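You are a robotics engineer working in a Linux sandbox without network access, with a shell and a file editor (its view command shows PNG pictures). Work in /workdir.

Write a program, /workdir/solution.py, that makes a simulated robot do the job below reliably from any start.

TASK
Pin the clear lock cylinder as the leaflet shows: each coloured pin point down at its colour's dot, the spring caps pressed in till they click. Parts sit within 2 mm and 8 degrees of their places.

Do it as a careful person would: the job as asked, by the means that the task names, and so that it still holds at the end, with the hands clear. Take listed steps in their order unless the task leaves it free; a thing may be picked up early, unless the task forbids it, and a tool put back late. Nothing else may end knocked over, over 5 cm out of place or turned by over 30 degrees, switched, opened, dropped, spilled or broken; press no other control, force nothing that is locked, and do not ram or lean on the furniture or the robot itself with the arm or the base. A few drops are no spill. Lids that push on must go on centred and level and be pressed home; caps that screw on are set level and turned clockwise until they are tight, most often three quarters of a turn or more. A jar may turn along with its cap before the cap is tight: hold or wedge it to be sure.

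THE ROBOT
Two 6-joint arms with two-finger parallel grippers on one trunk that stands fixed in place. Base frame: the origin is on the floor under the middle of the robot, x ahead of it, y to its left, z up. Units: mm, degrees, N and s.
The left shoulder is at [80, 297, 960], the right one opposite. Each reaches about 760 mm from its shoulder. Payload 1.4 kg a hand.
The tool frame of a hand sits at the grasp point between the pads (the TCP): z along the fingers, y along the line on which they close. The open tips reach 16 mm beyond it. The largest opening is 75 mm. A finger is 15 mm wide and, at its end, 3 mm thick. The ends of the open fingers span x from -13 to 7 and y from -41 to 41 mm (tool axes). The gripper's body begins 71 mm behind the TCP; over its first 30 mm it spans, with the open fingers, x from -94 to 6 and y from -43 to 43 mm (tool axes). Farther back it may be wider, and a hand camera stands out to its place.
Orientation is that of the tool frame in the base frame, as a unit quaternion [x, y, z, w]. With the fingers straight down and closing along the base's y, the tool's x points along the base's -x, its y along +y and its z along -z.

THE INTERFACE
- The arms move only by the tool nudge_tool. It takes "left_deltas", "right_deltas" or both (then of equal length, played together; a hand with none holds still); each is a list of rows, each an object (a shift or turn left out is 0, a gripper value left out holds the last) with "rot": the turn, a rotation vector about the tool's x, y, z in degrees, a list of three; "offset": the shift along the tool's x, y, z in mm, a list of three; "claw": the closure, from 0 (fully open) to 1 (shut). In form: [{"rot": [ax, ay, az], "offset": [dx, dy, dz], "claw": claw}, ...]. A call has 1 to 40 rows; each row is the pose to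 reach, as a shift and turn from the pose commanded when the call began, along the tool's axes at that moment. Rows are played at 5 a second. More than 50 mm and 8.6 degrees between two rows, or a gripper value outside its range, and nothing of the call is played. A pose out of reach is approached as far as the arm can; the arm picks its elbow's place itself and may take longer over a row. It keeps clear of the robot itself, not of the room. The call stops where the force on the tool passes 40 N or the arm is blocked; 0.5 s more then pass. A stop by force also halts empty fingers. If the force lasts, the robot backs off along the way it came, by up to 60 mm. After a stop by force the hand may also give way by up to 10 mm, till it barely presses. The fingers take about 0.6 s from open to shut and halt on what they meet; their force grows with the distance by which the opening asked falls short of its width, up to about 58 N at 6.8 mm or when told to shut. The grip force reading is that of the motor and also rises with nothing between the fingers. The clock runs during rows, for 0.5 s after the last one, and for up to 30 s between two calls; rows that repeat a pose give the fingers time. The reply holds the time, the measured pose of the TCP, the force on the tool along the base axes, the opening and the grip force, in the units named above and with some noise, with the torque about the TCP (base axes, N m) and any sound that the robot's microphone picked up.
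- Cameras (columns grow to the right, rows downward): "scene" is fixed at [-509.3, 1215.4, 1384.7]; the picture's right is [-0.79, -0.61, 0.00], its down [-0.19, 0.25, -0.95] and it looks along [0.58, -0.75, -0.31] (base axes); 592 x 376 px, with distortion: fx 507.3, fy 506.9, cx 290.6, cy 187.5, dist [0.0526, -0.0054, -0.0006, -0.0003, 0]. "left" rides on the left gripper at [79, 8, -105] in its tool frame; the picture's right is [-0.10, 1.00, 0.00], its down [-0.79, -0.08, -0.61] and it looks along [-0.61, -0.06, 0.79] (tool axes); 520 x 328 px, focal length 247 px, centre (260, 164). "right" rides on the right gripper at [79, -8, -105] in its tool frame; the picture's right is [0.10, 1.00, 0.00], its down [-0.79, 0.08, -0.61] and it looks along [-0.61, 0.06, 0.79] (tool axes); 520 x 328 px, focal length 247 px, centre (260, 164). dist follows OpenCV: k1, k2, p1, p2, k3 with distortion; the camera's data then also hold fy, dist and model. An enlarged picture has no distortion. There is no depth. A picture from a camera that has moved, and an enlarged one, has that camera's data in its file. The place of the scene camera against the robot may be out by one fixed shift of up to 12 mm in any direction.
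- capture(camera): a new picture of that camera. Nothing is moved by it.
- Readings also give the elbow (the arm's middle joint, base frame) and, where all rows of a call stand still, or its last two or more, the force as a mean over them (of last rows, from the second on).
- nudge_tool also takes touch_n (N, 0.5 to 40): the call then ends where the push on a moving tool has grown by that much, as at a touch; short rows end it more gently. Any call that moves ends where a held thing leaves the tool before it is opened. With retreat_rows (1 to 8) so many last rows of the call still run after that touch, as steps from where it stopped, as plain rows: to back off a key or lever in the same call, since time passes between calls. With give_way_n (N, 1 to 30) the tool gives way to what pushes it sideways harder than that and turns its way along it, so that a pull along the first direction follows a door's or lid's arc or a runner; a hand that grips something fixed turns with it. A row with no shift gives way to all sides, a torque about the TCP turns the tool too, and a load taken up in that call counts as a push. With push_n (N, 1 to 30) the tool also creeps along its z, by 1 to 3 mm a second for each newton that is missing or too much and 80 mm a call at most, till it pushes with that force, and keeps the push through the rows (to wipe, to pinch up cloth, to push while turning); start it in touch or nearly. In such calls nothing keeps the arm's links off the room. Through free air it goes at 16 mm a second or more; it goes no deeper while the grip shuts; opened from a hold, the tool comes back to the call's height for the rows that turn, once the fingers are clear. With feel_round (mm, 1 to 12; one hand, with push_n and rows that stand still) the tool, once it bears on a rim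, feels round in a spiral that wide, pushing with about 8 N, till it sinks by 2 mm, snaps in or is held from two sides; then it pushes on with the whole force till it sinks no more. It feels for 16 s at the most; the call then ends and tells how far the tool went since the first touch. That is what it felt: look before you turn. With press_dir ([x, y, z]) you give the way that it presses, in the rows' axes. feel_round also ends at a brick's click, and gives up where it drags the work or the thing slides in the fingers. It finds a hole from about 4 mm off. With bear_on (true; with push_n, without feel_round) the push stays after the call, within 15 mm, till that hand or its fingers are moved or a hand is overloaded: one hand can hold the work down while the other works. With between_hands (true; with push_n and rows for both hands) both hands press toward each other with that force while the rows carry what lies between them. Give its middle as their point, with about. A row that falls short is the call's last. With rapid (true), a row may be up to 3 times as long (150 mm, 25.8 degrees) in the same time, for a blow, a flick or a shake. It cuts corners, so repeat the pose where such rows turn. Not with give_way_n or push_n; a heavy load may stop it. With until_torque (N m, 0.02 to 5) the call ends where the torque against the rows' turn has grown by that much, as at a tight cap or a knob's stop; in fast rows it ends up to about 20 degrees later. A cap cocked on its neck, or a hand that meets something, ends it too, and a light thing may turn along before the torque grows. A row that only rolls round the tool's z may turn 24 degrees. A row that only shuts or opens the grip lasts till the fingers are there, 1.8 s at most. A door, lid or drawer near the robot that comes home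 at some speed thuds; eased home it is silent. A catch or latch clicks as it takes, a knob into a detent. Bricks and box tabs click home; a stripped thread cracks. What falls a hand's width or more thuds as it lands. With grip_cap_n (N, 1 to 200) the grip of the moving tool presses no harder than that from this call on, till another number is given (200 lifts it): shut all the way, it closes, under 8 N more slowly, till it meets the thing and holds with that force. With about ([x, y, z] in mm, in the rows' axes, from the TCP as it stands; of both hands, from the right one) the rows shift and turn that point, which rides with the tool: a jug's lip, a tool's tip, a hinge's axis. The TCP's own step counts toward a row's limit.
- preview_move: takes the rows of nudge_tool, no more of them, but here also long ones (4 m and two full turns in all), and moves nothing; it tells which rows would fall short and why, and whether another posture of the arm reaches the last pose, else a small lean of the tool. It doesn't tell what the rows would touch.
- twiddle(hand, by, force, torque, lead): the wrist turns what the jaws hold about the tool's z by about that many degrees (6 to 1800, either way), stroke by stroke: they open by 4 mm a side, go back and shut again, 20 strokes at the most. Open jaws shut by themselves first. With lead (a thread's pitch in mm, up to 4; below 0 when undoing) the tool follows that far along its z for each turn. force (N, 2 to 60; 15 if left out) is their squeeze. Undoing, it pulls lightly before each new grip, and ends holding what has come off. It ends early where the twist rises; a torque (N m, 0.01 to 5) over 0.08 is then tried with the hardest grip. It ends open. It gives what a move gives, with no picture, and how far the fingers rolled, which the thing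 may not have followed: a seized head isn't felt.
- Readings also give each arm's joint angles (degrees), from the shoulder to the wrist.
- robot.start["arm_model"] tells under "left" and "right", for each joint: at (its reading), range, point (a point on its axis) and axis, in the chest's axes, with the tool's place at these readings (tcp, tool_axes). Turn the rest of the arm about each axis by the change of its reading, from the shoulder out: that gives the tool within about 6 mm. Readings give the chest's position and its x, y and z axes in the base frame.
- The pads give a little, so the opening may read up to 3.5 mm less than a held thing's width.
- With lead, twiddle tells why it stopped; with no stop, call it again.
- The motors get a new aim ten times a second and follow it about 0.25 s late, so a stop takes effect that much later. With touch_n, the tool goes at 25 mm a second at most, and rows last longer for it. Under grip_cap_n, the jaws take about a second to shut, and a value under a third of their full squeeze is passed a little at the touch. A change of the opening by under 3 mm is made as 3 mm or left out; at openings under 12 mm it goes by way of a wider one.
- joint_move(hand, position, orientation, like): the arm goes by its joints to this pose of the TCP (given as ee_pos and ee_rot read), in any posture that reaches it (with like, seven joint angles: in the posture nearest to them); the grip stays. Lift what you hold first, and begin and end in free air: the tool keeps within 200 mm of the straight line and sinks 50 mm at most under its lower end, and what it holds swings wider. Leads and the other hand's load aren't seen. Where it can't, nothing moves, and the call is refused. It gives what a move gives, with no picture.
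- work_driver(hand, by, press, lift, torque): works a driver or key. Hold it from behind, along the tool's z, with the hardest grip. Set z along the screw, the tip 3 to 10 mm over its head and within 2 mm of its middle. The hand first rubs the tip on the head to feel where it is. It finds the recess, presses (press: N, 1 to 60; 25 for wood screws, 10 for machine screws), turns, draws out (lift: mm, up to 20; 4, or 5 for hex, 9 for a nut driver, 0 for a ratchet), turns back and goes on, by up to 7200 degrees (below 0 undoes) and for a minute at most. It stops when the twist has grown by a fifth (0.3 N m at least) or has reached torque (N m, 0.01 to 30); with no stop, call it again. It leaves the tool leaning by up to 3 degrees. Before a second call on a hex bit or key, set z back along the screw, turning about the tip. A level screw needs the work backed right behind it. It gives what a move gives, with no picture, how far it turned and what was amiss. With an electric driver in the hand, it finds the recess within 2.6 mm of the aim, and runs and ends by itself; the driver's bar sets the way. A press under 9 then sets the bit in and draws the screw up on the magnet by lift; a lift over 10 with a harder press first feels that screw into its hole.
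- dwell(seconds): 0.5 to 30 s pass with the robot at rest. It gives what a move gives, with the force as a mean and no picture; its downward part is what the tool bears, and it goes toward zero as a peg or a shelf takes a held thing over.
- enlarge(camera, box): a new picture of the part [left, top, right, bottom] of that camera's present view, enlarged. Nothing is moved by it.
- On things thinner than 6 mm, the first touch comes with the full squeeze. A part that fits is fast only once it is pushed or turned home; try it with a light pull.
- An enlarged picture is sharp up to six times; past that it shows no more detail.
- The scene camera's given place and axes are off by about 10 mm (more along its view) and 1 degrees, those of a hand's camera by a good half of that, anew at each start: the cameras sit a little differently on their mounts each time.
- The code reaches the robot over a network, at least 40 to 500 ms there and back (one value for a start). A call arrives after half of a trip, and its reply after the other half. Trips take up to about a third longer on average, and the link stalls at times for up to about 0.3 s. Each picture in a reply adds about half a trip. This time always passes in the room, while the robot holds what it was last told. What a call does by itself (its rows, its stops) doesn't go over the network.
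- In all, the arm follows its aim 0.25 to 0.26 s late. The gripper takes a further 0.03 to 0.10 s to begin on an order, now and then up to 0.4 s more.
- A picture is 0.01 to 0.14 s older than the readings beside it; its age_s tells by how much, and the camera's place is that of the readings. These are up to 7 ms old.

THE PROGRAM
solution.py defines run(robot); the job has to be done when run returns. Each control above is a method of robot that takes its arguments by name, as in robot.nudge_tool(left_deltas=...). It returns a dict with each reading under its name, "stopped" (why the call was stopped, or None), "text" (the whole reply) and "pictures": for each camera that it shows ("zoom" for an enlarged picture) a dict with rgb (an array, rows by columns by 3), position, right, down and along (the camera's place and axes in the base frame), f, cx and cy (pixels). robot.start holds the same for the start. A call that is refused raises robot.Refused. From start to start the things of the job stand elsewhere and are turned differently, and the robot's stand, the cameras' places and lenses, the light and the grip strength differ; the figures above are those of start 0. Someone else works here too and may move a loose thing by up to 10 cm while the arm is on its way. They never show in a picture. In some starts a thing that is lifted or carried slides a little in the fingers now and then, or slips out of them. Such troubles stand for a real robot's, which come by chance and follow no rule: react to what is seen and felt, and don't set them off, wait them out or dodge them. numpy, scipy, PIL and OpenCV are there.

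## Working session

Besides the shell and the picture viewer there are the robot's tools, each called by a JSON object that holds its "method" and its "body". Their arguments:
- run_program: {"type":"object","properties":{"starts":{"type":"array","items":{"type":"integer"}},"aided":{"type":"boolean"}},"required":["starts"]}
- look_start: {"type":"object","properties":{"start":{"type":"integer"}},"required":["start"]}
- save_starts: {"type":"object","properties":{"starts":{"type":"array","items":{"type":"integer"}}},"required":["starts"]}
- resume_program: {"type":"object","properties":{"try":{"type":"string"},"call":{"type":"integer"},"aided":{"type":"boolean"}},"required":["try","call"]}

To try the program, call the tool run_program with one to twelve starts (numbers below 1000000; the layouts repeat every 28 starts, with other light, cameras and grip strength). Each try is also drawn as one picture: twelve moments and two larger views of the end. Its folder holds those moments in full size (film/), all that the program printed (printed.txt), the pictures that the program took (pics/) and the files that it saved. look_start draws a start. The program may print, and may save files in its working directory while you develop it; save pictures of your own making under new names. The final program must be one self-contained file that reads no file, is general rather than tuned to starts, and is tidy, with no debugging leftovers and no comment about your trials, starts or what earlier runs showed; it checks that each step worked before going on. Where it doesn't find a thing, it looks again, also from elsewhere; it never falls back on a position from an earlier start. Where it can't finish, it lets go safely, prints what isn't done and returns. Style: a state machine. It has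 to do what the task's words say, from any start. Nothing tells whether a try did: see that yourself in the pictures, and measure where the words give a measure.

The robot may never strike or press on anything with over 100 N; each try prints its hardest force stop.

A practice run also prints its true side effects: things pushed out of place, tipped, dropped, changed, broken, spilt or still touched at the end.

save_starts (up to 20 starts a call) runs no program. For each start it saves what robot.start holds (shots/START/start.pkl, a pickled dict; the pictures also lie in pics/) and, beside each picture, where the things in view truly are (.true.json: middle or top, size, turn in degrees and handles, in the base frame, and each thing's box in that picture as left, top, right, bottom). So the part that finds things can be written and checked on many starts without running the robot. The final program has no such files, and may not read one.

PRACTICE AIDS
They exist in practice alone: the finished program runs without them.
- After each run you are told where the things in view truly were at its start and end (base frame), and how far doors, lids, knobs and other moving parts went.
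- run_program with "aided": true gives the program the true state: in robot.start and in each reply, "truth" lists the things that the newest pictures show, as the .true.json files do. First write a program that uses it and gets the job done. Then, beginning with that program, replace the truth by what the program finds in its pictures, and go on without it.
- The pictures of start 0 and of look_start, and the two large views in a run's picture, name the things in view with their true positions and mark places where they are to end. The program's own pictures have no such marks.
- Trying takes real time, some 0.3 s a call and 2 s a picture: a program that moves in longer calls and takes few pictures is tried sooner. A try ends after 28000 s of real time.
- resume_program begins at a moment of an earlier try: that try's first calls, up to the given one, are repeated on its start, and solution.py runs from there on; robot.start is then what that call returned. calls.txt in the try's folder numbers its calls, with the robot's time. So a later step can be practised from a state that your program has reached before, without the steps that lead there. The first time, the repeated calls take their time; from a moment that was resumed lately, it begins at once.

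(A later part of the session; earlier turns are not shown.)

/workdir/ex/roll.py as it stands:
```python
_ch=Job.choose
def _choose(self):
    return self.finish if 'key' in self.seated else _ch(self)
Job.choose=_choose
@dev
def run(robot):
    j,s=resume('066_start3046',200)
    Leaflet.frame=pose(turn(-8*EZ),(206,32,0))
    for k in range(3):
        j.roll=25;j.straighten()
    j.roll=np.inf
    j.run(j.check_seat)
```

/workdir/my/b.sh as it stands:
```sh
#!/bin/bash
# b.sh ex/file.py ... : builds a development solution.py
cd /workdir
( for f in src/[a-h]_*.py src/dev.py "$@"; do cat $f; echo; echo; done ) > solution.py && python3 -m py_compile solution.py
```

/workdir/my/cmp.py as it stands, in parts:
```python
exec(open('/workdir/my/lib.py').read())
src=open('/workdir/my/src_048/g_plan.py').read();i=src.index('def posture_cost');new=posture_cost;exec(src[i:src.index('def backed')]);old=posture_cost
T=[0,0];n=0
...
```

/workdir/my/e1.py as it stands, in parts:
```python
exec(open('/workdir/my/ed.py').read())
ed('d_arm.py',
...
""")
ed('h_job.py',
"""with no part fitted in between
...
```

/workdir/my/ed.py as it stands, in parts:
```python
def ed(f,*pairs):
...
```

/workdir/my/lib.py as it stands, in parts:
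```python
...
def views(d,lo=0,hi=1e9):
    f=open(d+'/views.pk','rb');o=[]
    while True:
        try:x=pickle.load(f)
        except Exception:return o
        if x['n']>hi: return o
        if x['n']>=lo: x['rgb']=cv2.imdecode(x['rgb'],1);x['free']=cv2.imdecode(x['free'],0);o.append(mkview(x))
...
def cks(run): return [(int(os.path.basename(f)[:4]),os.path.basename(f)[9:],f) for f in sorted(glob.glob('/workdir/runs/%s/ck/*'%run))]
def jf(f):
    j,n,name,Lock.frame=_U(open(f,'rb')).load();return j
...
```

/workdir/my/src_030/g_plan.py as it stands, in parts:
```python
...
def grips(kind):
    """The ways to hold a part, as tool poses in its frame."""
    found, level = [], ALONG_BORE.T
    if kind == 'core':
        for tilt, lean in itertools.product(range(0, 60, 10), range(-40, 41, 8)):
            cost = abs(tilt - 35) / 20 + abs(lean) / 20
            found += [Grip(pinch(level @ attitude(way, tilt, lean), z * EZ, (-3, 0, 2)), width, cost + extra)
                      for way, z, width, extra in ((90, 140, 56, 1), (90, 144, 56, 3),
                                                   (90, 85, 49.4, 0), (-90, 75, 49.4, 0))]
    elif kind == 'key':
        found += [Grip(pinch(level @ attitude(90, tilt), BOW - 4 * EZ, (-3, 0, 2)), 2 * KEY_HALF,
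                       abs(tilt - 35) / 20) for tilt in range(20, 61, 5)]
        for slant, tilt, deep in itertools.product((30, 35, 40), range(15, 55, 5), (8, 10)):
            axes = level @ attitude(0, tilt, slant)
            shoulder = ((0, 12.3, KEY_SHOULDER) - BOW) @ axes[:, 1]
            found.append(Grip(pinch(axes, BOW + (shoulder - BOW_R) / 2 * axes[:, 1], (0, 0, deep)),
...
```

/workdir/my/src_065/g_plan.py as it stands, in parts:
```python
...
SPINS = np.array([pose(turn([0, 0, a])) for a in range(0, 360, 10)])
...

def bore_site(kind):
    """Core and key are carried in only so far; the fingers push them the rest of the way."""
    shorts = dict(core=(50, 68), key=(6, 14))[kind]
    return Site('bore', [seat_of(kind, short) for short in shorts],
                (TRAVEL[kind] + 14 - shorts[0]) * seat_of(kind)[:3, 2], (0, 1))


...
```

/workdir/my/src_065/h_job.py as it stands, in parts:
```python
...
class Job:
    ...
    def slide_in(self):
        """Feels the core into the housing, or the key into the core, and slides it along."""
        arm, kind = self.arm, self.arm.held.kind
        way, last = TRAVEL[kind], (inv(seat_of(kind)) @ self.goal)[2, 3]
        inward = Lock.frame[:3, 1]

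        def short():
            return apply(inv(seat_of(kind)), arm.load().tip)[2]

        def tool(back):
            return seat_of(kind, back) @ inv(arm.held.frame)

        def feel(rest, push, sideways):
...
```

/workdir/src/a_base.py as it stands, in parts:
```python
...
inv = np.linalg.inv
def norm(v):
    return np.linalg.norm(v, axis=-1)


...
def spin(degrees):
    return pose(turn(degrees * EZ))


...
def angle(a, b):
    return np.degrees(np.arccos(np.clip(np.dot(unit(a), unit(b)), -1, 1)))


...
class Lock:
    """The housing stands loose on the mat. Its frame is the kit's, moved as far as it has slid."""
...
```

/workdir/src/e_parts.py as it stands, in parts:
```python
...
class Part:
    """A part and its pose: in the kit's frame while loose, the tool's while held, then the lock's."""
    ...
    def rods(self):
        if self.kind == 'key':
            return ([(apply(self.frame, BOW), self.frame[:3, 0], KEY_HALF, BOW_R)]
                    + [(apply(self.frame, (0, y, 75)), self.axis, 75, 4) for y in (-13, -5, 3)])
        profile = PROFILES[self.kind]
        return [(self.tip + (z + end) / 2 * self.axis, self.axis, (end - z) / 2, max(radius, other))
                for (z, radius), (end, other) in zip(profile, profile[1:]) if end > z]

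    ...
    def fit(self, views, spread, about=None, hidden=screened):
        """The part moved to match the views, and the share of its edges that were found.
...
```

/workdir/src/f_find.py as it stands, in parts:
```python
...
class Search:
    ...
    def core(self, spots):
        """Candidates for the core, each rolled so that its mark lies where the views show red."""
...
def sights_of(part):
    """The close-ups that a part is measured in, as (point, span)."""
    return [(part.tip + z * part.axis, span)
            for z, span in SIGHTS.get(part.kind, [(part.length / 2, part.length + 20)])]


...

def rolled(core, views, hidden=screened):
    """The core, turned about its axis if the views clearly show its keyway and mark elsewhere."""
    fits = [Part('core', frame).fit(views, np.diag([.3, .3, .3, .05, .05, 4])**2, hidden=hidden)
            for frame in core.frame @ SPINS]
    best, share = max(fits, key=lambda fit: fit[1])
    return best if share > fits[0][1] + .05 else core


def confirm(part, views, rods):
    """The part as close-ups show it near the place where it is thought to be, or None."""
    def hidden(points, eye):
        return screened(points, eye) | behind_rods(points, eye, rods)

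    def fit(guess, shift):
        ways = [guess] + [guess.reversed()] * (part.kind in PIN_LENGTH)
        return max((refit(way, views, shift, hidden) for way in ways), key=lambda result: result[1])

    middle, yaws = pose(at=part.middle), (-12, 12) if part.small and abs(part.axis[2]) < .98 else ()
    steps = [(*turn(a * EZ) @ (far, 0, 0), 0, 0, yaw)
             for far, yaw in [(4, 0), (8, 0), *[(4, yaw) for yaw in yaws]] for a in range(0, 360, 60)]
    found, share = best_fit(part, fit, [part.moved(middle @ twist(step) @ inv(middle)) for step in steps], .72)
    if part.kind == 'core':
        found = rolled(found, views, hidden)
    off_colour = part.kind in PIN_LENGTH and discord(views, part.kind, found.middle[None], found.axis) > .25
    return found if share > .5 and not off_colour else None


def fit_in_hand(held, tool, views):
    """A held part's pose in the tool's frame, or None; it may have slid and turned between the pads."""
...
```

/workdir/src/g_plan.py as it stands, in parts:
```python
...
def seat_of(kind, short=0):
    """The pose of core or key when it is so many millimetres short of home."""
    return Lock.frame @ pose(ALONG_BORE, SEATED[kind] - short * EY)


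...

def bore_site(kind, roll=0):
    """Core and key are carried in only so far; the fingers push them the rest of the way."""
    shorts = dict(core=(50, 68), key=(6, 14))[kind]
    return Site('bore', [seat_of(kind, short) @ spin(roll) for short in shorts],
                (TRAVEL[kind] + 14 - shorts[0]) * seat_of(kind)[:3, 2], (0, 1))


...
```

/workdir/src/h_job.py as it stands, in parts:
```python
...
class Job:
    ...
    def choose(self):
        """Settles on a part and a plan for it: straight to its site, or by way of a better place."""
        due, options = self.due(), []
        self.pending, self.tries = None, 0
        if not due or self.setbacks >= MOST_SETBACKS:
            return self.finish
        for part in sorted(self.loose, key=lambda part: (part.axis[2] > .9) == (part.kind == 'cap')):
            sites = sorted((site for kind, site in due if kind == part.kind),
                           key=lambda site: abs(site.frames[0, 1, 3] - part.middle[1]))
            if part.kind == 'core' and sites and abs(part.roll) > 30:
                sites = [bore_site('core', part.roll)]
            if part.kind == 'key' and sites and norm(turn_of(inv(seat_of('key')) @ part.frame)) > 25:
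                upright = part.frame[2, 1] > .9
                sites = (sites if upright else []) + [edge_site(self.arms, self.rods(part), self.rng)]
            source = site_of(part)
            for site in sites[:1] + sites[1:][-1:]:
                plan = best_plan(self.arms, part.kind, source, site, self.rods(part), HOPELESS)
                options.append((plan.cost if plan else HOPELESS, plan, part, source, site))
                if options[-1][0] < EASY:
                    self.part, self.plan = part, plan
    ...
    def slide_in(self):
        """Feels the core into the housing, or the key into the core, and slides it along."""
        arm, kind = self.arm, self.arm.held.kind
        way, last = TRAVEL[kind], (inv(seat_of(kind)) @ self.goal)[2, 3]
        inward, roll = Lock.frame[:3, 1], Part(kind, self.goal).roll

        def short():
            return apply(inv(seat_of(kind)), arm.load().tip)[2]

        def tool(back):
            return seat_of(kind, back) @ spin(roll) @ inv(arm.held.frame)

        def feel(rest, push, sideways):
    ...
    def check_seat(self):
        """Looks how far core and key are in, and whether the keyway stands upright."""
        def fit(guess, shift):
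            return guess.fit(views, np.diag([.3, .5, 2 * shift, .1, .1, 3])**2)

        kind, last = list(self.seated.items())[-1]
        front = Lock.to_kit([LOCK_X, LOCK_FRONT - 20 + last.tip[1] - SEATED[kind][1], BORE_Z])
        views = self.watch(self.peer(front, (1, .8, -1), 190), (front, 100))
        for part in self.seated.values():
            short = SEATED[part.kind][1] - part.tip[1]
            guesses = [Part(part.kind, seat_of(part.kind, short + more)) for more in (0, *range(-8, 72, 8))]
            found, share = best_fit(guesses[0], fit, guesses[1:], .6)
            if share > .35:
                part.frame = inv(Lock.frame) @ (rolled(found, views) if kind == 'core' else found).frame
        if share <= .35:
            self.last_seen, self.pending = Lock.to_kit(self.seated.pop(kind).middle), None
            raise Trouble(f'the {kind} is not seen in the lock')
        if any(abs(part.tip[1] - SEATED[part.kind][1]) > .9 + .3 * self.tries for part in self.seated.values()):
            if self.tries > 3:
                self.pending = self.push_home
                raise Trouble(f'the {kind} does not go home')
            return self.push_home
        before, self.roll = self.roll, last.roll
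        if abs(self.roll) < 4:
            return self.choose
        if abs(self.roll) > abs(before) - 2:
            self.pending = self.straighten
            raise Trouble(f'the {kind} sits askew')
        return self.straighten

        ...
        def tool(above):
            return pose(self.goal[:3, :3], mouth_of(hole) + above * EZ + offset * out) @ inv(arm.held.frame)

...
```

```bash
cd /workdir; grep -n "def find_leaflet" -A26 src/*.py | cut -d- -f3- | head -40; sed -n 76,100p src/c_room.py
```

```text
src/dev.py:132:def find_leaflet(v):
    r=_fl(v);D('leaflet',None if r is None else (r[:2,3],turn_of(r)[2].round()));return r
_sel=select
def select(c,wanted,known,least):
    r=_sel(c,wanted,known,least);D('SELECT',dict(wanted),least,' '.join('%s%d'%(p.kind[:3],100*s) for s,p in sorted(c,key=lambda e:-e[0]) if p in r));return r

src/f_find.py:378:def find_leaflet(views):
    """The leaflet's frame, by its pale face standing out from the bench at its foot and sides; or None."""
    up, half = np.cross(EY, Leaflet.FACE), Leaflet.HALF_WIDTH * EY
    rims = np.array([np.linspace(-.9 * half, .9 * half, 8)]
                    + [np.linspace(end + 15 * up, end + 120 * up, 8) for end in (half, -half)])
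    inward = 8 * np.array([up, -EY, EY])[:, None]
    frames = [twist([x, y, 0, 0, 0, yaw])
              for x, y, yaw in itertools.product(range(150, 290, 8), range(-200, 240, 8), range(-20, 21, 2))]
    points = np.array([apply(frame, [rims + inward, rims - inward]) for frame in frames])
    total, count = 0, 2
    for view in views:
        image, pixels = view.smooth(), view.project(points)
        pale, seen = sample(image.min(2) / (image.max(2) + 1), pixels), view.shows(pixels).all(1)
        total, count = total + ((pale[:, 0] - pale[:, 1]) * seen).sum(-1), count + seen.sum(-1)
    best = (total / count).sum(1).argmax()
    foot, *sides = total[best] / count[best]
    return frames[best] if min(foot, sum(sides)) > .3 else None


def sights_of(part):
    """The close-ups that a part is measured in, as (point, span)."""
    return [(part.tip + z * part.axis, span)
            for z, span in SIGHTS.get(part.kind, [(part.length / 2, part.length + 20)])]


def refit(part, views, shift, hidden=screened):
    """Fits a part that may be off by shift mm, keeping it on what it stands or lies on."""
class Leaflet:
    """It stands somewhere behind the board; till it is found, all the room there counts as taken."""

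    FACE, HALF_WIDTH, MARGIN = unit([-.9, 0, .43]), 210, 18
    frame = None

    @classmethod
    def distance(cls, points):
        room = (points - (BOARD[1] + 12) * EX) @ cls.FACE
        if cls.frame is None:
            return room
        local = apply(inv(cls.frame), points)
        return np.maximum(room, np.maximum(local @ cls.FACE, np.abs(local[:, 1]) - cls.HALF_WIDTH) - cls.MARGIN)


def clearance(balls, rods=(), boxes=FIXTURES, far=30):
    """The least distance of each set of balls from bench, leaflet, lock, boxes and rods.

    A rod is (middle, axis, half length, radius). Distances beyond far are not told apart.
    """
    def around(local, bounds):
        """For each of the bounds that some balls come near: its index, theirs, and their middles."""
        local = np.ascontiguousarray(local.T)
        low, high = (local - radii).min(1) - far, (local + radii).max(1) + far
        for k in np.nonzero(((bounds[:, 0] < high) & (bounds[:, 1] > low)).all(1))[0]:
```

{"method": "resume_program", "body": {"try": "066_start3046", "call": 200}}

```text
start 3046: the program ran to its end; ended at 633 s after 122 calls; force stops 0; side effects: none; picture: runs/067_start3046/film.png
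truly, at the start (base frame, mm): cylinder core middle [489.0, -408.0, 777.0], turned -156.0 degrees; giant key middle [582.0, -331.0, 780.0], turned -90.0 degrees; green key pin middle [344.0, 24.0, 763.0], turned -87.0 degrees; driver pin middle [534.0, 171.0, 761.0], turned 170.0 degrees; purple key pin middle [440.0, 35.0, 768.0], turned -90.0 degrees; driver pin middle [498.0, 55.0, 761.0], turned 55.0 degrees; orange key pin middle [480.0, 206.0, 754.0], turned 34.0 degrees; driver pin middle [525.0, 35.0, 761.0], turned -90.0 degrees; red key pin middle [387.0, 239.0, 750.0], turned -127.0 degrees; driver pin middle [570.0, 219.0, 750.0], turned -91.0 degrees; yellow key pin middle [355.0, 127.0, 762.0], turned 112.0 degrees; driver pin middle [611.0, 50.0, 761.0], turned 165.0 degrees; blue key pin middle [469.0, 65.0, 766.0], turned 145.0 degrees; driver pin middle [583.0, 35.0, 761.0], turned -90.0 degrees; spring cap middle [420.0, -3.0, 758.0], turned 42.0 degrees; spring cap middle [378.0, -74.0, 771.0], turned -90.0 degrees
truly, at the end (base frame, mm): cylinder core middle [495.0, -118.0, 798.0], turned -90.0 degrees; giant key middle [495.0, -150.0, 793.0], turned -90.0 degrees; green key pin middle [344.0, 24.0, 763.0], turned -87.0 degrees; purple key pin middle [440.0, 35.0, 768.0], turned -90.0 degrees; driver pin middle [498.0, 55.0, 761.0], turned 55.0 degrees; orange key pin middle [480.0, 206.0, 754.0], turned 34.0 degrees; driver pin middle [525.0, 35.0, 761.0], turned -90.0 degrees; red key pin middle [387.0, 239.0, 750.0], turned -127.0 degrees; yellow key pin middle [355.0, 127.0, 762.0], turned 112.0 degrees; driver pin middle [611.0, 50.0, 761.0], turned 165.0 degrees; blue key pin middle [469.0, 65.0, 766.0], turned 145.0 degrees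; driver pin middle [583.0, 35.0, 761.0], turned -90.0 degrees; spring cap middle [420.0, -3.0, 758.0], turned 43.0 degrees; spring cap middle [378.0, -74.0, 771.0], turned -90.0 degrees; spring cap middle [378.0, -116.0, 771.0], turned -115.0 degrees; spring cap middle [378.0, -158.0, 771.0], turned -90.0 degrees
```

```bash
cd /workdir; grep -v "loc " runs/067_start3046/out.txt | cut -c1-170 | head -150; ls runs/067_start3046/pics | tail -40
```

```text
#200 RESUMED 066_start3046 choose
#200 == straighten t=0
#203     glide pad [-10.8 -34.6  77.2] miss [-0.2 -1.1  1.2 -0.   0.1 -0.3] F [-1.5, -0.1, 1.1] gap 66.1
#203     trim pad [-10.8 -34.6  77.2] miss [-0.2 -1.1  1.2 -0.   0.1 -0.3] F [-1.5, -0.1, 1.1] gap 66.1
#204     glide pad [ -4.  -34.   47.9] miss [ 1.8 -1.7  1.7  0.1 -0.5 -0. ] F [-2.3, 0.8, 1.0] gap 66.1
#205     trim pad [ -1.8 -35.7  49.7] miss [-0.4  0.  -0.  -0.6  0.2 -0.3] F [-1.0, 0.1, -0.2] gap 66.1
#206     grip pad [ -1.8 -35.6  49.5] F [-1.3, 1.2, 1.2] gap 55.4
#207     glide pad [ -5.6 -35.7  49.1] miss [-0.4  0.  -0.1  0.3  0.4 -0.2] F [-3.0, 0.3, 0.4] gap 55.4
#208     grip pad [ -6.3 -35.3  47. ] F [-1.8, 0.9, -0.1] gap 66.5
#209     glide pad [ -0.9 -35.5  90.9] miss [ 1.1 -0.1  2.8 -0.1 -0.3  0.2] F [0.5, 0.5, -1.1] gap 66.5
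#209 == straighten t=404
#212     glide pad [-11.  -35.5  79. ] miss [ 0.  -0.2 -0.7  0.  -0.2  0.1] F [-0.1, -0.5, 1.7] gap 66.5
#212     trim pad [-11.  -35.5  79. ] miss [ 0.  -0.2 -0.7  0.  -0.2  0.1] F [-0.1, -0.5, 1.7] gap 66.5
#213     glide pad [ -4.9 -34.6  47.8] miss [ 2.7 -1.1  1.9  0.  -0.4 -0. ] F [-1.5, 0.0, 0.7] gap 66.5
#215     trim pad [ -1.6 -35.9  50.1] miss [-0.6  0.2 -0.5  0.4 -0.1  0. ] F [-0.5, -0.5, 0.2] gap 66.5
#216     grip pad [ -2.1 -36.3  50.2] F [1.1, 0.5, 0.3] gap 55.4
#217     glide pad [ -5.8 -36.7  49.3] miss [-0.2  0.4  0.5  0.4  0.2 -0.3] F [-3.7, 0.5, -0.4] gap 55.4
#218     grip pad [ -5.7 -36.6  49.4] F [-1.0, 0.7, 0.8] gap 65.5
#219     glide pad [  0.2 -36.4  91.7] miss [ 0.4 -0.2  2.2 -0.1 -0.3  0. ] F [2.8, -1.2, -0.6] gap 65.5
#219 == straighten t=423
#222     glide pad [-11.9 -36.5  76.5] miss [ 0.9  0.9  1.8  0.  -0.3  0.1] F [-1.0, -0.5, 0.0] gap 65.5
#222     trim pad [-11.9 -36.5  76.5] miss [ 0.9  0.9  1.8  0.  -0.3  0.1] F [-1.0, -0.5, 0.0] gap 65.5
#223     glide pad [ -3.9 -35.2  47.5] miss [ 1.7 -0.5  2.1  0.  -0.6  0. ] F [-3.0, 0.4, 0.3] gap 65.5
#224     trim pad [ -2.3 -35.9  48.9] miss [ 0.1  0.3  0.7  0.4 -0.4 -0.3] F [-1.6, 0.3, 0.9] gap 65.5
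#225     grip pad [ -0.9 -36.   50. ] F [-1.3, -0.3, 0.1] gap 55.1
#226     glide pad [ -5.9 -35.7  48.9] miss [ 0.9 -0.2  0.2  0.2 -0.   0.1] F [-3.2, 0.6, 0.8] gap 55.1
#227     grip pad [ -5.7 -35.3  48.6] F [-2.2, 0.6, 0.9] gap 66.1
#228     glide pad [ -0.9 -36.9  91.7] miss [ 1.7  1.2  1.7  0.1 -0.6  0.4] F [-0.5, 0.5, -1.3] gap 66.1
#228 == check_seat t=441
#231   fit 0.36 (0.36 21) core(-4.8,31.5,58.6 [0.1 1.1 0.1]) d [ 0.2  0.  -0.2] [ 0.1  0.1 -1.1]
#231 ROLL -68.22
#231 == straighten t=446
#234     glide pad [ -2.5 -34.9  79. ] miss [ 0.9 -0.8 -0.  -0.1 -0.6  0.2] F [-0.2, -0.4, 0.6] gap 66.1
#234     trim pad [ -2.5 -34.9  79. ] miss [ 0.9 -0.8 -0.  -0.1 -0.6  0.2] F [-0.2, -0.4, 0.6] gap 66.1
#235     glide pad [ -6.7 -35.4  48.8] miss [ 0.3 -0.3  0.5 -0.  -0.4  0.1] F [0.5, 0.7, 1.5] gap 66.1
#235     trim pad [ -6.7 -35.4  48.8] miss [ 0.3 -0.3  0.5 -0.  -0.4  0.1] F [0.5, 0.7, 1.5] gap 66.1
#236     grip pad [ -6.3 -35.3  48.3] F [-2.9, -0.6, 2.6] gap 55.1
#237     glide pad [ -2.2 -37.8  48.3] miss [ 0.5  2.5  0.3  0.  -0.3  0.4] F [1.8, -1.1, -0.5] gap 55.1
#238     grip pad [ -2.1 -37.8  48.3] F [0.1, -0.8, -0.1] gap 66.1
#239     glide pad [-14.1 -37.9  90.6] miss [-0.1  0.1  1.1  0.  -0.3 -0.1] F [1.4, -0.7, -0.1] gap 66.1
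#239 == check_seat t=467
#242   fit 0.59 (0.51 21) core(-4.4,29.4,58.1 [ 0.  21.2  0.2]) d [ 0.4 -2.2 -0.7] [  0.1   0.1 -21.2]
#242 ROLL -68.22
#242 == push_home t=472
#243     grip pad [  24.3 -100.8  126.4] F [1.3, 0.3, -1.5] gap 0.0
#245     glide pad [ -4.2 -46.3  69.5] miss [-1.3 -0.7  1.6 -0.5 -0.1  0.3] F [-2.7, -1.0, 0.1] gap 0.0
#246     lean pad [ -4.6 -44.6  69. ] F [-3.1, -0.9, 0.3] gap 0.0
#247     glide pad [ -3.3 -56.7  68.3] miss [-1.3 -2.9  0.7  0.   0.2 -0.3] F [3.6, 0.7, -0.7] gap 0.0
#247 == check_seat t=486
#250   fit 0.44 (0.44 21) core(-4.8,31.5,58.2 [0.  1.8 0.3]) d [ 0.   0.3 -0.6] [ 0.   0.  -1.8]
#250 ROLL -42.47
#250 == straighten t=489
#253     glide pad [ -2.2 -36.1  81.1] miss [ 0.8  0.4 -2.1  0.1 -0.3  0.2] F [-1.6, 0.2, 0.5] gap 66.0
#253     trim pad [ -2.2 -36.1  81.1] miss [ 0.8  0.4 -2.1  0.1 -0.3  0.2] F [-1.6, 0.2, 0.5] gap 66.0
#254     glide pad [ -6.3 -35.7  49. ] miss [ 0.2 -0.   0.4  0.  -0.2 -0.2] F [0.0, -0.8, 1.2] gap 66.0
#254     trim pad [ -6.3 -35.7  49. ] miss [ 0.2 -0.   0.4  0.  -0.2 -0.2] F [0.0, -0.8, 1.2] gap 66.0
#255     grip pad [ -6.  -35.7  47.7] F [2.0, -0.8, 3.7] gap 55.4
#256     glide pad [ -1.8 -36.1  48.3] miss [ 0.7  0.3 -0.2 -0.1 -0.5  0. ] F [1.4, -0.5, 0.9] gap 55.4
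#257     grip pad [ -1.8 -36.   48.4] F [1.7, 0.3, -1.0] gap 65.5
#258     glide pad [-13.6 -36.5  91.2] miss [-0.3  0.3  0.5 -0.   0.   0.1] F [2.0, 0.3, -0.7] gap 65.5
#258 == check_seat t=510
#261   fit 0.68 (0.47 21) core(-4.4,30.8,58.0 [-0.  22.1  0.3]) d [ 0.5 -0.8 -0.8] [  0.    0.1 -22.1]
#261 ROLL -21.35
#261 == straighten t=515
#264     glide pad [ -3.4 -35.8  77.9] miss [ 0.6  0.2  1.2  0.1 -0.2 -0.2] F [-0.2, 0.7, -0.3] gap 65.5
#264     trim pad [ -3.4 -35.8  77.9] miss [ 0.6  0.2  1.2  0.1 -0.2 -0.2] F [-0.2, 0.7, -0.3] gap 65.5
#265     glide pad [ -6.6 -35.7  48.5] miss [ 1.   0.1  0.8  0.  -0.4  0. ] F [-0.2, 1.2, 1.2] gap 65.5
#265     trim pad [ -6.6 -35.7  48.5] miss [ 1.   0.1  0.8  0.  -0.4  0. ] F [-0.2, 1.2, 1.2] gap 65.5
#266     grip pad [ -6.  -35.5  46.1] F [0.2, 0.2, 2.0] gap 55.3
#267     glide pad [ -1.4 -37.1  46.4] miss [ 0.2  1.6  0.1 -0.1 -0.1  0.2] F [2.9, -0.6, 0.1] gap 55.3
#268     grip pad [ -1.2 -37.   46.3] F [1.9, -0.4, -1.5] gap 66.3
#269     glide pad [-12.5 -37.6  88.9] miss [-1.   0.6  0.9 -0.1  0.4  0.1] F [2.1, -0.4, -0.4] gap 66.3
#269 == check_seat t=535
#272   fit 0.77 (0.77 1) core(-4.6,29.6,58.3 [0.  0.6 0.2]) d [ 0.2 -1.3 -0.5] [ 0.   0.  -0.6]
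#272 ROLL -21.35
#272 == push_home t=540
#273     grip pad [  23.2 -101.8  125.4] F [1.3, -0.7, 0.6] gap 0.0
#275     glide pad [ -2.2 -46.1  69.2] miss [-3.4 -0.8  2.  -0.4  0.1  0.3] F [-3.9, -1.0, -0.1] gap 0.0
#276     lean pad [ -3.2 -44.2  67.9] F [0.7, -0.4, 0.6] gap 0.0
#277     glide pad [ -3.3 -56.3  66.6] miss [ 0.1 -2.9  1.3  0.  -0.1 -0.3] F [2.2, 1.2, -0.4] gap 0.0
#277 == check_seat t=554
#280   fit 0.75 (0.75 1) core(-4.8,31.5,58.3 [0.  0.6 0.2]) d [ 0.   0.3 -0.5] [ 0.   0.  -0.6]
#280 ROLL -0.65
#280 == choose t=557
#280 PLAN key(82.2,-181.6,45.0 [ 0.4 -0.2  0.1]) right bore None cost 8.46 2.25 1.88 w 63.65 73.65 z [ 0.5  -0.75 -0.43] [-22.  63.  60.  38.  38.  -7.]
#280 == approach t=557
#288   fit 0.72 (0.72 23) key(82.6,-181.2,44.6 [-0.1 -0.6 -0.1]) d [ 0.4  0.4 -0.3] [-0.6 -0.3  0.4]
#288 == grasp t=564
#289     glide pad [  81.2 -268.8   67.4] miss [ 2.   3.4  2.3 -0.2 -0.3  0.5] F [3.2, -2.0, -0.7] gap 73.8
#290     trim pad [  82.1 -264.4   68.2] miss [ 1.1 -1.   1.5 -0.1 -0.3 -0.2] F [0.6, -1.3, 0.0] gap 73.8
#291     glide pad [  81.9 -247.1   37.8] miss [ 1.2 -0.4  0.7 -0.4 -0.5 -0.1] F [0.7, -0.2, 1.3] gap 74.0
#293     trim pad [  82.9 -246.7   38.4] miss [ 0.3 -0.8  0.1 -0.6 -0.4 -0.3] F [-2.8, 0.9, 1.1] gap 73.8
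#294     grip pad [  82.3 -244.6   39.1] F [0.6, 0.1, 2.3] gap 61.5
#295     glide tip [ 83.1 -81.3  88.9] [-0.1 -0.7 -0.2] F [-0.3, 1.0, -1.8] gap 61.5
#295 == carry t=579
#299   fit 0.7 (0.70 1) key(14.7,60.1,38.9 [ -10.2 -144.9  -40.5]) d [0.8 0.6 2.9] [-0.5 -0.1 -0.8]
#299 == slide_in t=581
#302     trim tip [ -4.9 -44.4  59.6] [-0.1  0.1  0. ] F [1.0, -1.2, -2.0] gap 61.5
#303     glide tip [ -4.5 -40.7  60. ] [0.1 0.1 0.2] F [1.4, -0.5, -1.4] gap 61.5
#304     lean tip [ -5.6 -34.3  60.9] [0.7 0.3 0.2] F [-0.1, 0.0, -0.7] gap 61.5
#305     glide tip [ -5.8 -21.   63.7] [1.1 0.1 0.6] F [2.4, -0.7, -1.7] gap 61.5
#306     glide tip [-6.1 -1.6 65.6] [1.5 0.3 0.6] F [1.7, -1.2, -2.9] gap 61.5
#307     glide tip [-6.3 20.6 61.1] [0.7 0.3 0.3] F [1.7, -2.3, -1.8] gap 61.5
#308     glide tip [-7.  43.5 60.8] [0.9 0.4 0.5] F [2.1, -1.5, -3.0] gap 61.5
#309     glide tip [-7.7 67.4 60.7] [0.6 0.5 0.7] F [1.5, -1.5, -2.9] gap 61.5
#310     glide tip [-7.5 87.9 60.5] [0.6 0.3 0.6] F [1.1, -0.8, -2.4] gap 61.5
#311     glide tip [-7.3 87.8 60.4] [0.6 0.1 0.5] F [1.7, -0.4, -1.4] gap 61.5
#312     grip pad [ -6.  -78.7  54.1] F [2.2, 0.0, -0.3] gap 73.4
#313     glide pad [ -31.9 -103.3   94.6] miss [-1.4 -1.4 -0.5  0.1  0.2 -0.2] F [2.5, 0.4, -0.8] gap 73.4
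#313 == push_home t=611
#314     grip pad [ -33.4 -103.3   94.5] F [1.8, 0.4, -0.8] gap 0.0
#316     glide pad [  -5.2 -105.6   47.7] miss [-0.2 -1.5  2.4 -0.3 -0.   0. ] F [-2.1, -0.6, -0.2] gap 0.0
#317     lean pad [  -5.  -104.    47.2] F [-2.8, -0.4, 0.1] gap 0.0
#318     glide pad [  -5.8 -116.    46.2] miss [ 0.8 -3.   1.  -0.  -0.2 -0.1] F [2.5, 1.3, -1.5] gap 0.0
#318 == check_seat t=624
#321   fit 0.44 (0.44 21) core(-5.0,31.5,58.5 [0.1 0.5 0.2]) d [-0.   0.2 -0.3] [ 0.1  0.  -0.5]
#321   fit 0.64 (0.64 1) key(-5.3,-0.5,57.9 [ 0.1 -0.2  0.1]) d [-0.5  0.8 -0.9] [ 0.1 -0.1  0.2]
#321 ROLL 0.22
#321 == finish t=628
Not done: chamber 1 lacks its key pin; chamber 2 lacks its key pin; chamber 3 lacks its key pin; chamber 4 lacks its key pin; chamber 5 lacks its key pin; chamber 6 lacks
calls 322 real 268 cpu 13
289_zoom.json
289_zoom.png
292_right.json
292_right.png
300_right.json
300_right.png
301_zoom.json
301_zoom.png
303_right.json
303_right.png
312_right.json
312_right.png
313_zoom.json
313_zoom.png
321_right.json
321_right.png
322_zoom.json
322_zoom.png
324_right.json
324_right.png
325_zoom.json
325_zoom.png
326_zoom.json
326_zoom.png
328_right.json
328_right.png
329_zoom.json
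329_zoom.png
330_zoom.json
330_zoom.png
339_right.json
339_right.png
340_zoom.json
340_zoom.png
341_zoom.json
341_zoom.png
364_right.json
364_right.png
365_zoom.json
365_zoom.png
```

View /workdir/runs/067_start3046/film.png

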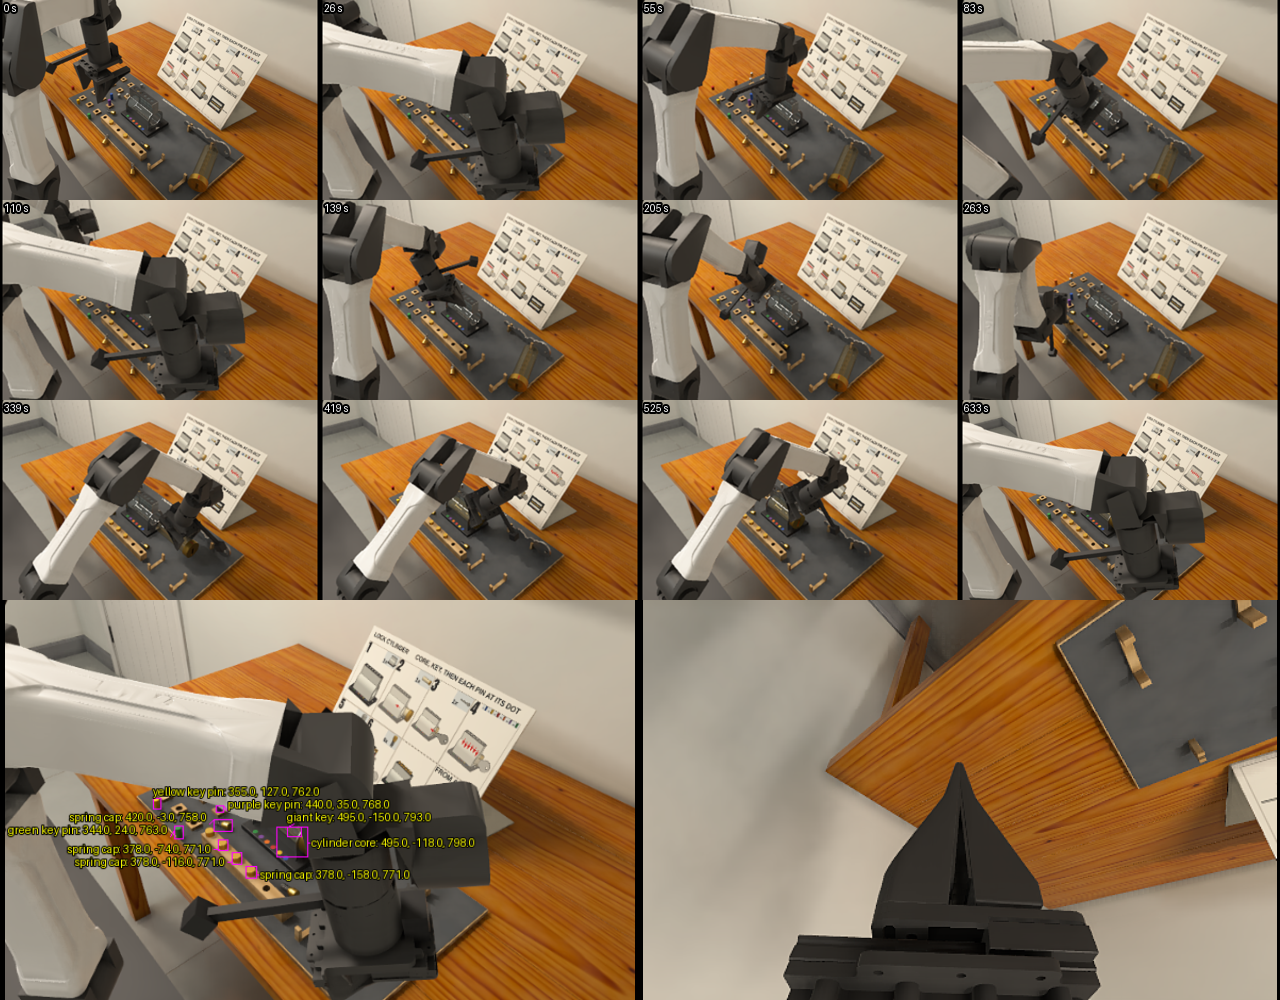

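```bash
cd /workdir; export OMP_NUM_THREADS=1 OPENBLAS_NUM_THREADS=1; sed -n 470,490p src/f_find.py
python3 - <<'E'
import glob,re
import numpy as np
R=[]
for f in glob.glob('/workdir/runs/0[3-6]*/out.txt'):
    st=None
    for l in open(f):
        m=re.search(r'== (\w+)',l)
        if m: st=m.group(1)
        m=re.search(r'fit ([\d.]+) .* (key|core)\(([^ ]+) \[([^\]]+)\]',l)
        if st=='check_seat' and m: R.append((m.group(2),float(m.group(1)),float(m.group(4).split()[1]),f.split('/')[3]))
for k in('core','key'):
    r=[x for x in R if x[0]==k];a=np.array([x[2] for x in r]);print(k,len(r),np.percentile(abs(a),[50,90,99,100]),[x for x in r if abs(x[2])>2.5][:12],np.percentile([x[1] for x in r],[0,1,10,50]))
E
cat > my/rl4.py <<'E'
exec(open('/workdir/my/lib.py').read())
n0=0
for d in sorted(glob.glob('/workdir/runs/0[45]*/ck'))[::-1]:
    run=d.split('/')[-2];C=cks(run);names=[c[1] for c in C]
    for i,(n,name,f) in enumerate(C[:-3]):
        if names[i:i+4]==['approach','grasp','carry','slide_in']:
            j=jf(C[i+1][2])
            if j.part.kind!='core': continue
            V=[v for v in views('/workdir/runs/'+run,n+1,C[i+3][0])];k=len(sights_of(j.part))
            A=[v for v in V if v.n<=C[i+1][0]][-k:];B=V[-k:];o=[]
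            for roll in(0,25,60,90,180):
                p=Part('core',j.part.frame@spin(roll));S=[]
                _b=best_fit
                def best_fit(*a):
                    r=_b(*a);S.append(r);return r
                _r=rolled;rolled=lambda c,*a:c
                j=jf(C[i+1][2]);r=confirm(p,A,j.rods(j.part));e1=norm(S[0][0].middle-j.part.middle)
                j3=jf(C[i+3][2]);h=Part('core',j3.arm.held.frame@spin(roll));q=fit_in_hand(h,j3.arm.tool(),B)
                best_fit=_b;rolled=_r
                o.append('%d: %.2f %.1f/%.1f %.2f %.1f/%.1f'%(roll,S[0][1],e1,angle(S[0][0].axis,p.axis),S[1][1],norm(S[1][0].tip-h.tip),angle(S[1][0].axis,h.axis)))
            print(run,' | '.join(o),flush=True);n0+=1;break
    if n0>=14: break
E
timeout 500 python3 my/rl4.py
```

```text
    pads = pose(at=9 * EZ)
    slips = [(x, 0, z, 0, tilt, 0) for tilt in (0, -6, 6, -12, 12, -20, 20, -30, 30, -42, 42)
             for x, z in ((-2, -1.5), (2, 1.5))] + [(x, 0, .7 * x, 0, 0, 0) for x in (-10, -6, 6, 10)]
    guesses = [held.moved(pads @ twist(slip) @ inv(pads)) for slip in slips]
    if held.kind == 'key':
        # Once off its shoulder, the key is pinched across its round bow.
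        bow = pose(at=-apply(held.frame, BOW))
        guesses += [held.moved(twist(slip) @ bow)
                    for slip in np.random.default_rng(0).normal((4, 0, 17, 0, 0, 0), (3, 0, 4, 3, 5, 3), (40, 6))]
    found, share = best_fit(held, fit, guesses, .78 if held.small else .62)
    # One picture tells little of a small part's distance from the camera.
    sight = unit(9 * EZ - apply(inv(tool), views[0].eye))
    farther = (apply(found.frame @ inv(held.frame), 9 * EZ) - 9 * EZ) @ sight
    return found.moved(pose(at=-.7 * held.small * farther * sight)) if share > .4 else None


def seen_in_lock(part, views):
    """Whether the views show a pin or cap in its place, through the clear housing."""
    def plated(points, eye):
        x0, y0, _, x1, y1, top = TOWER
core 163 [ 0.2    0.5    9.172 22.1  ] [('core', 0.59, 21.2, '067_start3046'), ('core', 0.68, 22.1, '067_start3046')] [0.36   0.4034 0.48   0.64  ]
key 80 [0.2   0.5   0.621 0.7  ] [] [0.61   0.6258 0.66   0.69  ]
049_start2025 0: 0.78 0.0/0.0 0.70 0.2/0.1 | 25: 0.71 0.1/0.0 0.63 0.3/0.1 | 60: 0.73 0.2/0.0 0.61 0.2/0.0 | 90: 0.75 0.1/0.0 0.62 0.3/0.1 | 180: 0.71 0.1/0.0 0.63 0.3/0.1Traceback (most recent call last):
  File "/workdir/my/rl4.py", line 9, in <module>
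    V=[v for v in views('/workdir/runs/'+run,n+1,C[i+3][0])];k=len(sights_of(j.part))
                  ~~~~~^^^^^^^^^^^^^^^^^^^^^^^^^^^^^^^^^^^^
  File "<string>", line 55, in views
FileNotFoundError: [Errno 2] No such file or directory: '/workdir/runs/045_start1029/views.pk'
```

```bash
cd /workdir; export OMP_NUM_THREADS=1 OPENBLAS_NUM_THREADS=1; ls -d runs/*/views.pk | cut -d/ -f2 | tr '\n' ' '; sed -i "s#glob.glob('/workdir/runs/0\[45\]\*/ck'))\[::-1\]#glob.glob('/workdir/runs/*/views.pk'))[::-1]#" my/rl4.py; timeout 500 python3 my/rl4.py
```

```text
021_start20 022_start20 023_start20 024_start0 024_start1 024_start11 024_start6 025_start0 025_start1 025_start10 025_start11 025_start2 025_start3 025_start4 025_start5 025_start6 025_start7 025_start8 025_start9 026_start12 026_start13 026_start14 026_start15 026_start16 026_start17 026_start18 026_start19 026_start20 026_start21 026_start22 026_start23 027_start24 027_start25 027_start26 027_start27 028_start12 028_start13 029_start12 029_start13 029_start2 029_start8 035_start33 035_start37 035_start51 039_start131 040_start113 046_start1008 049_start2025 050_start2025 051_start2025 053_start2025 054_start2025 055_start2025 056_start2025 057_start2025 058_start2025 059_start2025 060_start2025 061_start2025 062_start2025 063_start2025 064_start2025 066_start3046 067_start3046 066_start3046 0: 0.84 0.1/0.0 0.88 0.0/0.0 | 25: 0.63 0.1/0.0 0.69 0.1/0.0 | 60: 0.63 0.1/0.0 0.73 0.1/0.1 | 90: 0.67 0.1/0.0 0.71 0.0/0.0 | 180: 0.75 0.1/0.0 0.80 0.1/0.0
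049_start2025 0: 0.78 0.0/0.0 0.70 0.2/0.1 | 25: 0.71 0.1/0.0 0.63 0.3/0.1 | 60: 0.73 0.2/0.0 0.61 0.2/0.0 | 90: 0.75 0.1/0.0 0.62 0.3/0.1 | 180: 0.71 0.1/0.0 0.63 0.3/0.1Traceback (most recent call last):
  File "/workdir/my/rl4.py", line 7, in <module>
    j=jf(C[i+1][2])
  File "<string>", line 95, in jf
ValueError: not enough values to unpack (expected 4, got 3)
```

```bash
cd /workdir; export OMP_NUM_THREADS=1 OPENBLAS_NUM_THREADS=1; python3 - <<'E'
exec(open('my/ed.py').read())
ed('f_find.py',('def rolled(','def confirm('),'''def rolled(core, views):
    """Fits the core again, turned about its axis if the views clearly show its keyway and mark elsewhere."""
    fits = [Part('core', frame).fit(views, np.diag([.3, .3, .3, .05, .05, 4])**2) for frame in core.frame @ SPINS]
    best, usual = max(fits, key=lambda fit: fit[1]), fits[0][1]
    return best if best[1] > usual + .05 else (core, usual)


''',"""    if part.kind == 'core':
        found = rolled(found, views, hidden)
""","")
ed('g_plan.py','def bore_site(kind, roll=0):','def bore_site(kind):','[seat_of(kind, short) @ spin(roll) for short in shorts]','[seat_of(kind, short) for short in shorts]')
ed('h_job.py',"""            if part.kind == 'core' and sites and abs(part.roll) > 30:
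                sites = [bore_site('core', part.roll)]
""","","inward, roll = Lock.frame[:3, 1], Part(kind, self.goal).roll","inward = Lock.frame[:3, 1]","seat_of(kind, back) @ spin(roll) @ inv","seat_of(kind, back) @ inv",
"""            if share > .35:
                part.frame = inv(Lock.frame) @ (rolled(found, views) if kind == 'core' else found).frame
""","""            if kind == 'core':
                found, share = rolled(found, views)
            if share > .35:
                part.frame = inv(Lock.frame) @ found.frame
""")
E
grep -n "def fit" -A32 src/e_parts.py | head -60; diff -r src my/src_065 | grep -c '^[<>]'; cat my/fuzz.py | head -80
```

```text
155:    def fit(self, views, spread, about=None, hidden=screened):
156-        """The part moved to match the views, and the share of its edges that were found.
157-
158-        spread is the covariance of its shift and turn in its own axes, about a point of it.
159-        """
160-        pivot = pose(at=self.length / 2 * EZ if about is None else about)
161-        if self.small:
162-            spread = block_diag(spread[:5, :5], 25**2)
163-
164-        def stepped(x):
165-            return self.frame @ pivot @ twist([*x[:5], 0] if self.small else x) @ inv(pivot)
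166-
167-        def spun(start):
168-            def tried(x):
169-                return stepped(x) @ spin(self.small * (start + x[5]))
170-
171-            def outline(eye, x, view):
172-                rows = self.edges(eye)
173-                return rows[~hidden(apply(tried(x), rows[:, 0]), view.eye)]
174-
175-            x, _, share = fit_edges(views, outline, lambda x, view: inv(view.camera) @ tried(x), spread, slack=.9)
176-            return Part(self.kind, stepped(x)), share
177-
178-        return max(map(spun, range(0, 360, 72 if self.kind == 'cap' else 360)), key=lambda fit: fit[1])
179-
180-
181-def rods_of(parts):
182-    return [rod for part in parts for rod in part.rods()]
183-
184-
185-def in_chamber(kind, k):
186-    """A pin or cap as it sits in a chamber once the key is in."""
187-    z = SHEAR_Z - PIN_LENGTH.get(kind, 0) if kind != 'cap' else CAP_HOME_Z
91
# state machine under random faults: looks for exceptions and endless loops only
exec(open('/workdir/my/lib.py').read())
cv2.setNumThreads(1)
import traceback,io,contextlib,warnings
warnings.simplefilter('ignore')
class Refused(Exception): pass
V=[mkview(x) for x in load('/workdir/sur/c0.pkl')[:1]]
def P_(p): return G.random()<p*LEVEL
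def play(self,aims,gap=None,**o):
    N[0]+=1
    assert np.isfinite(np.array(aims)).all(),'aims not finite'
    for a in J.arms: a.reply=dict(a.reply,time=a.reply['time']+2.5)
    stop=P_(.01)
    k=G.integers(len(aims)) if stop else -1
    self.aim=np.array(aims[k]);self.q=self.aim+G.normal(size=6)*.05;self.lag=np.zeros(6);self.friction=np.full(6,.01)
    if ST[0]=='press' and not P_(.3): self.sounds='snap'
    if gap is not None: self.gap=max(gap,J.plan.grip.width-1.5) if ST[0]=='grasp' and not P_(.05) else gap
    if self.held and P_(.02 if self.held.small else .12 if self.held.kind=='key' else .03):
        self.lost,self.held,self.gap=self.load(),None,0;raise Trouble('slip')
    if P_(.003): raise Refused('refused')
    return not stop
Arm.play=play;Arm.anchor=lambda s:None;Arm.locate=lambda *a,**k:.9
Arm.snap=Arm.panorama=lambda s:V[0];Arm.close_up=lambda s,*a:V[0]
Arm.lean=lambda s,r,p,f:s.glide(shifted(s.tool(),(0 if P_(.3) else 3)*unit(f[-1])));Arm.give=lambda s,*a:np.zeros(6)
Part.fit=lambda s,*a,**k:(Part(s.kind,s.frame),.2 if P_(.1) else .9)
def discord(*a): return np.zeros(1)
def dot_colours(v): return tuple('green purple orange red yellow blue'.split()),0 if P_(.1) else 1
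def seen_in_lock(part,views): return (len(J.stacks[CHAMBERS.index(round(part.tip[1]))])>J.layer)!=P_(.02)
def find_leaflet(v): return None
def refit(p,*a): return p,.9
def confirm(part,views,rods):
    if P_(.08): return None
    if P_(.08) and part.small: return Part.at(part.kind,part.middle+G.normal(size=3)*(4,4,0),unit(part.axis+G.normal(size=3)*(.2,.2,0)*(abs(part.axis[2])<.9)))
    return part
def fit_in_hand(held,tool,views):
    if P_(.06): return None
    if P_(.1):
        pads=pose(at=9*EZ);return held.moved(pads@twist(G.normal(size=6)*(3,0,3,1,20 if held.small else 6,1))@inv(pads))
    return held
class Search:
    def __init__(s,v): pass
    def candidates(s,kinds,middle,reach):
        out=[]
        for kind in kinds.elements():
            if P_(.3): continue
            if kind=='key' and G.random()<.7:
                f=free_places('key',J.rods(),5,G);out.append((.5,Part('key',f[G.integers(len(f))])));continue
            if kind=='key':
                a=G.uniform(-25,35);m=pose(at=KEY_LENGTH/2*EZ)
                out.append((.5,Part('key',pose(ALONG_BORE,STOWED['key'])@m@twist([0,.15*abs(a),-a,-.18*a,0,0])@inv(m))));continue
            sp=bench_spots(6);sp=sp[norm((sp-middle)[:,:2])<min(reach,300)]
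            if not len(sp): continue
            m,ax=resting(kind,sp[G.integers(len(sp),size=30)],G.uniform(-3.2,3.2,30),1)
            k=0 if kind=='core' else sunk(kind,m,ax).argmin()
            out.append((.5,Part.at(kind,m[k],ax[k])))
        return out
_v=vantages
def vantages(arms,spots,weights,count,rng): return [(arms[1],arms[1].home+5)]
runs=[os.path.basename(d) for d in sorted(glob.glob('/workdir/runs/04[1-9]*')) if any(c[1]=='read_dots' for c in cks(os.path.basename(d)))]
end=time.time()+float(sys.argv[2]);seed=int(sys.argv[1])
while time.time()<end:
    seed+=1;G=np.random.default_rng(seed);run=runs[seed%len(runs)];LEVEL=G.choice([.5,1,1.5,2.5])
    old=jf([c for c in cks(run) if c[1]=='read_dots'][0][2]);t0=time.time();N=[0];ST=['']
    rb=type('R',(),dict(start=load('/workdir/shots/0/start.pkl'),Refused=Refused))
    J=Job(rb);J.arms=old.arms;J.loose=old.loose;J.arm=old.arm;Leaflet.frame=None
    for a in J.arms: a.robot=rb;a.crept=False;a.knows_aim=True
    seq=[]
    def wrap(s):
        def f():
            ST[0]=s.__name__;seq.append(ST[0])
            if len(seq)>1500: raise RuntimeError('endless')
            r=s();return r and wrap(r)
        return f
    rec=Job.recover.__get__(J);J.recover=wrap(rec);J.recover.__name__='recover'
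    o=io.StringIO()
    try:
        with contextlib.redirect_stdout(o): J.run(wrap(J.read_dots))
        L=o.getvalue().strip().split('\n')
        print(seed,run,LEVEL,'%.0fs'%(time.time()-t0),'t=%d'%J.arms[0].reply['time'],len(L)-1,L[-1][:50],'HELD' if any(a.held for a in J.arms) else '',collections.Counter(L[-9:-1]).most_common(2) if 'Not' in L[-1] else '',flush=True)
    except Exception:
```

```bash
cd /workdir; export OMP_NUM_THREADS=1 OPENBLAS_NUM_THREADS=1; sed -i 's/range(3)/range(7)/; s/j.roll=25;/j.roll=-25;/' ex/roll.py; my/b.sh ex/roll.py; timeout 200 python3 my/fuzz.py 9000 120 2>&1 | tail -20
```

```text
9001 041_start153 0.5 16s t=1099 10 The cylinder is pinned.  
9002 041_start155 1.5 136s t=1560 28 The cylinder is pinned.  
```

{"method": "resume_program", "body": {"try": "066_start3046", "call": 200}}

```text
start 3046: the program ran to its end; ended at 820 s after 216 calls; force stops 0; side effects: none; picture: runs/068_start3046/film.png
truly, at the start (base frame, mm): cylinder core middle [489.0, -408.0, 777.0], turned -156.0 degrees; giant key middle [582.0, -331.0, 780.0], turned -90.0 degrees; green key pin middle [344.0, 24.0, 763.0], turned -87.0 degrees; driver pin middle [534.0, 171.0, 761.0], turned 170.0 degrees; purple key pin middle [440.0, 35.0, 768.0], turned -90.0 degrees; driver pin middle [498.0, 55.0, 761.0], turned 55.0 degrees; orange key pin middle [480.0, 206.0, 754.0], turned 34.0 degrees; driver pin middle [525.0, 35.0, 761.0], turned -90.0 degrees; red key pin middle [387.0, 239.0, 750.0], turned -127.0 degrees; driver pin middle [570.0, 219.0, 750.0], turned -91.0 degrees; yellow key pin middle [355.0, 127.0, 762.0], turned 112.0 degrees; driver pin middle [611.0, 50.0, 761.0], turned 165.0 degrees; blue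 key pin middle [469.0, 65.0, 766.0], turned 145.0 degrees; driver pin middle [583.0, 35.0, 761.0], turned -90.0 degrees; spring cap middle [420.0, -3.0, 758.0], turned 42.0 degrees; spring cap middle [378.0, -74.0, 771.0], turned -90.0 degrees
truly, at the end (base frame, mm): cylinder core middle [495.0, -118.0, 798.0], turned -90.0 degrees; giant key middle [495.0, -150.0, 793.0], turned -90.0 degrees; green key pin middle [344.0, 24.0, 763.0], turned -87.0 degrees; purple key pin middle [440.0, 35.0, 768.0], turned -90.0 degrees; yellow key pin middle [355.0, 127.0, 762.0], turned 112.0 degrees; driver pin middle [611.0, 50.0, 761.0], turned 165.0 degrees; driver pin middle [583.0, 35.0, 761.0], turned -90.0 degrees; spring cap middle [420.0, -3.0, 758.0], turned 42.0 degrees; spring cap middle [378.0, -74.0, 771.0], turned -90.0 degrees; spring cap middle [378.0, -116.0, 771.0], turned -115.0 degrees; spring cap middle [378.0, -158.0, 771.0], turned -90.0 degrees; spring cap middle [414.0, -213.0, 758.0], turned 25.0 degrees; spring cap middle [378.0, -32.0, 771.0], turned -76.0 degrees
```

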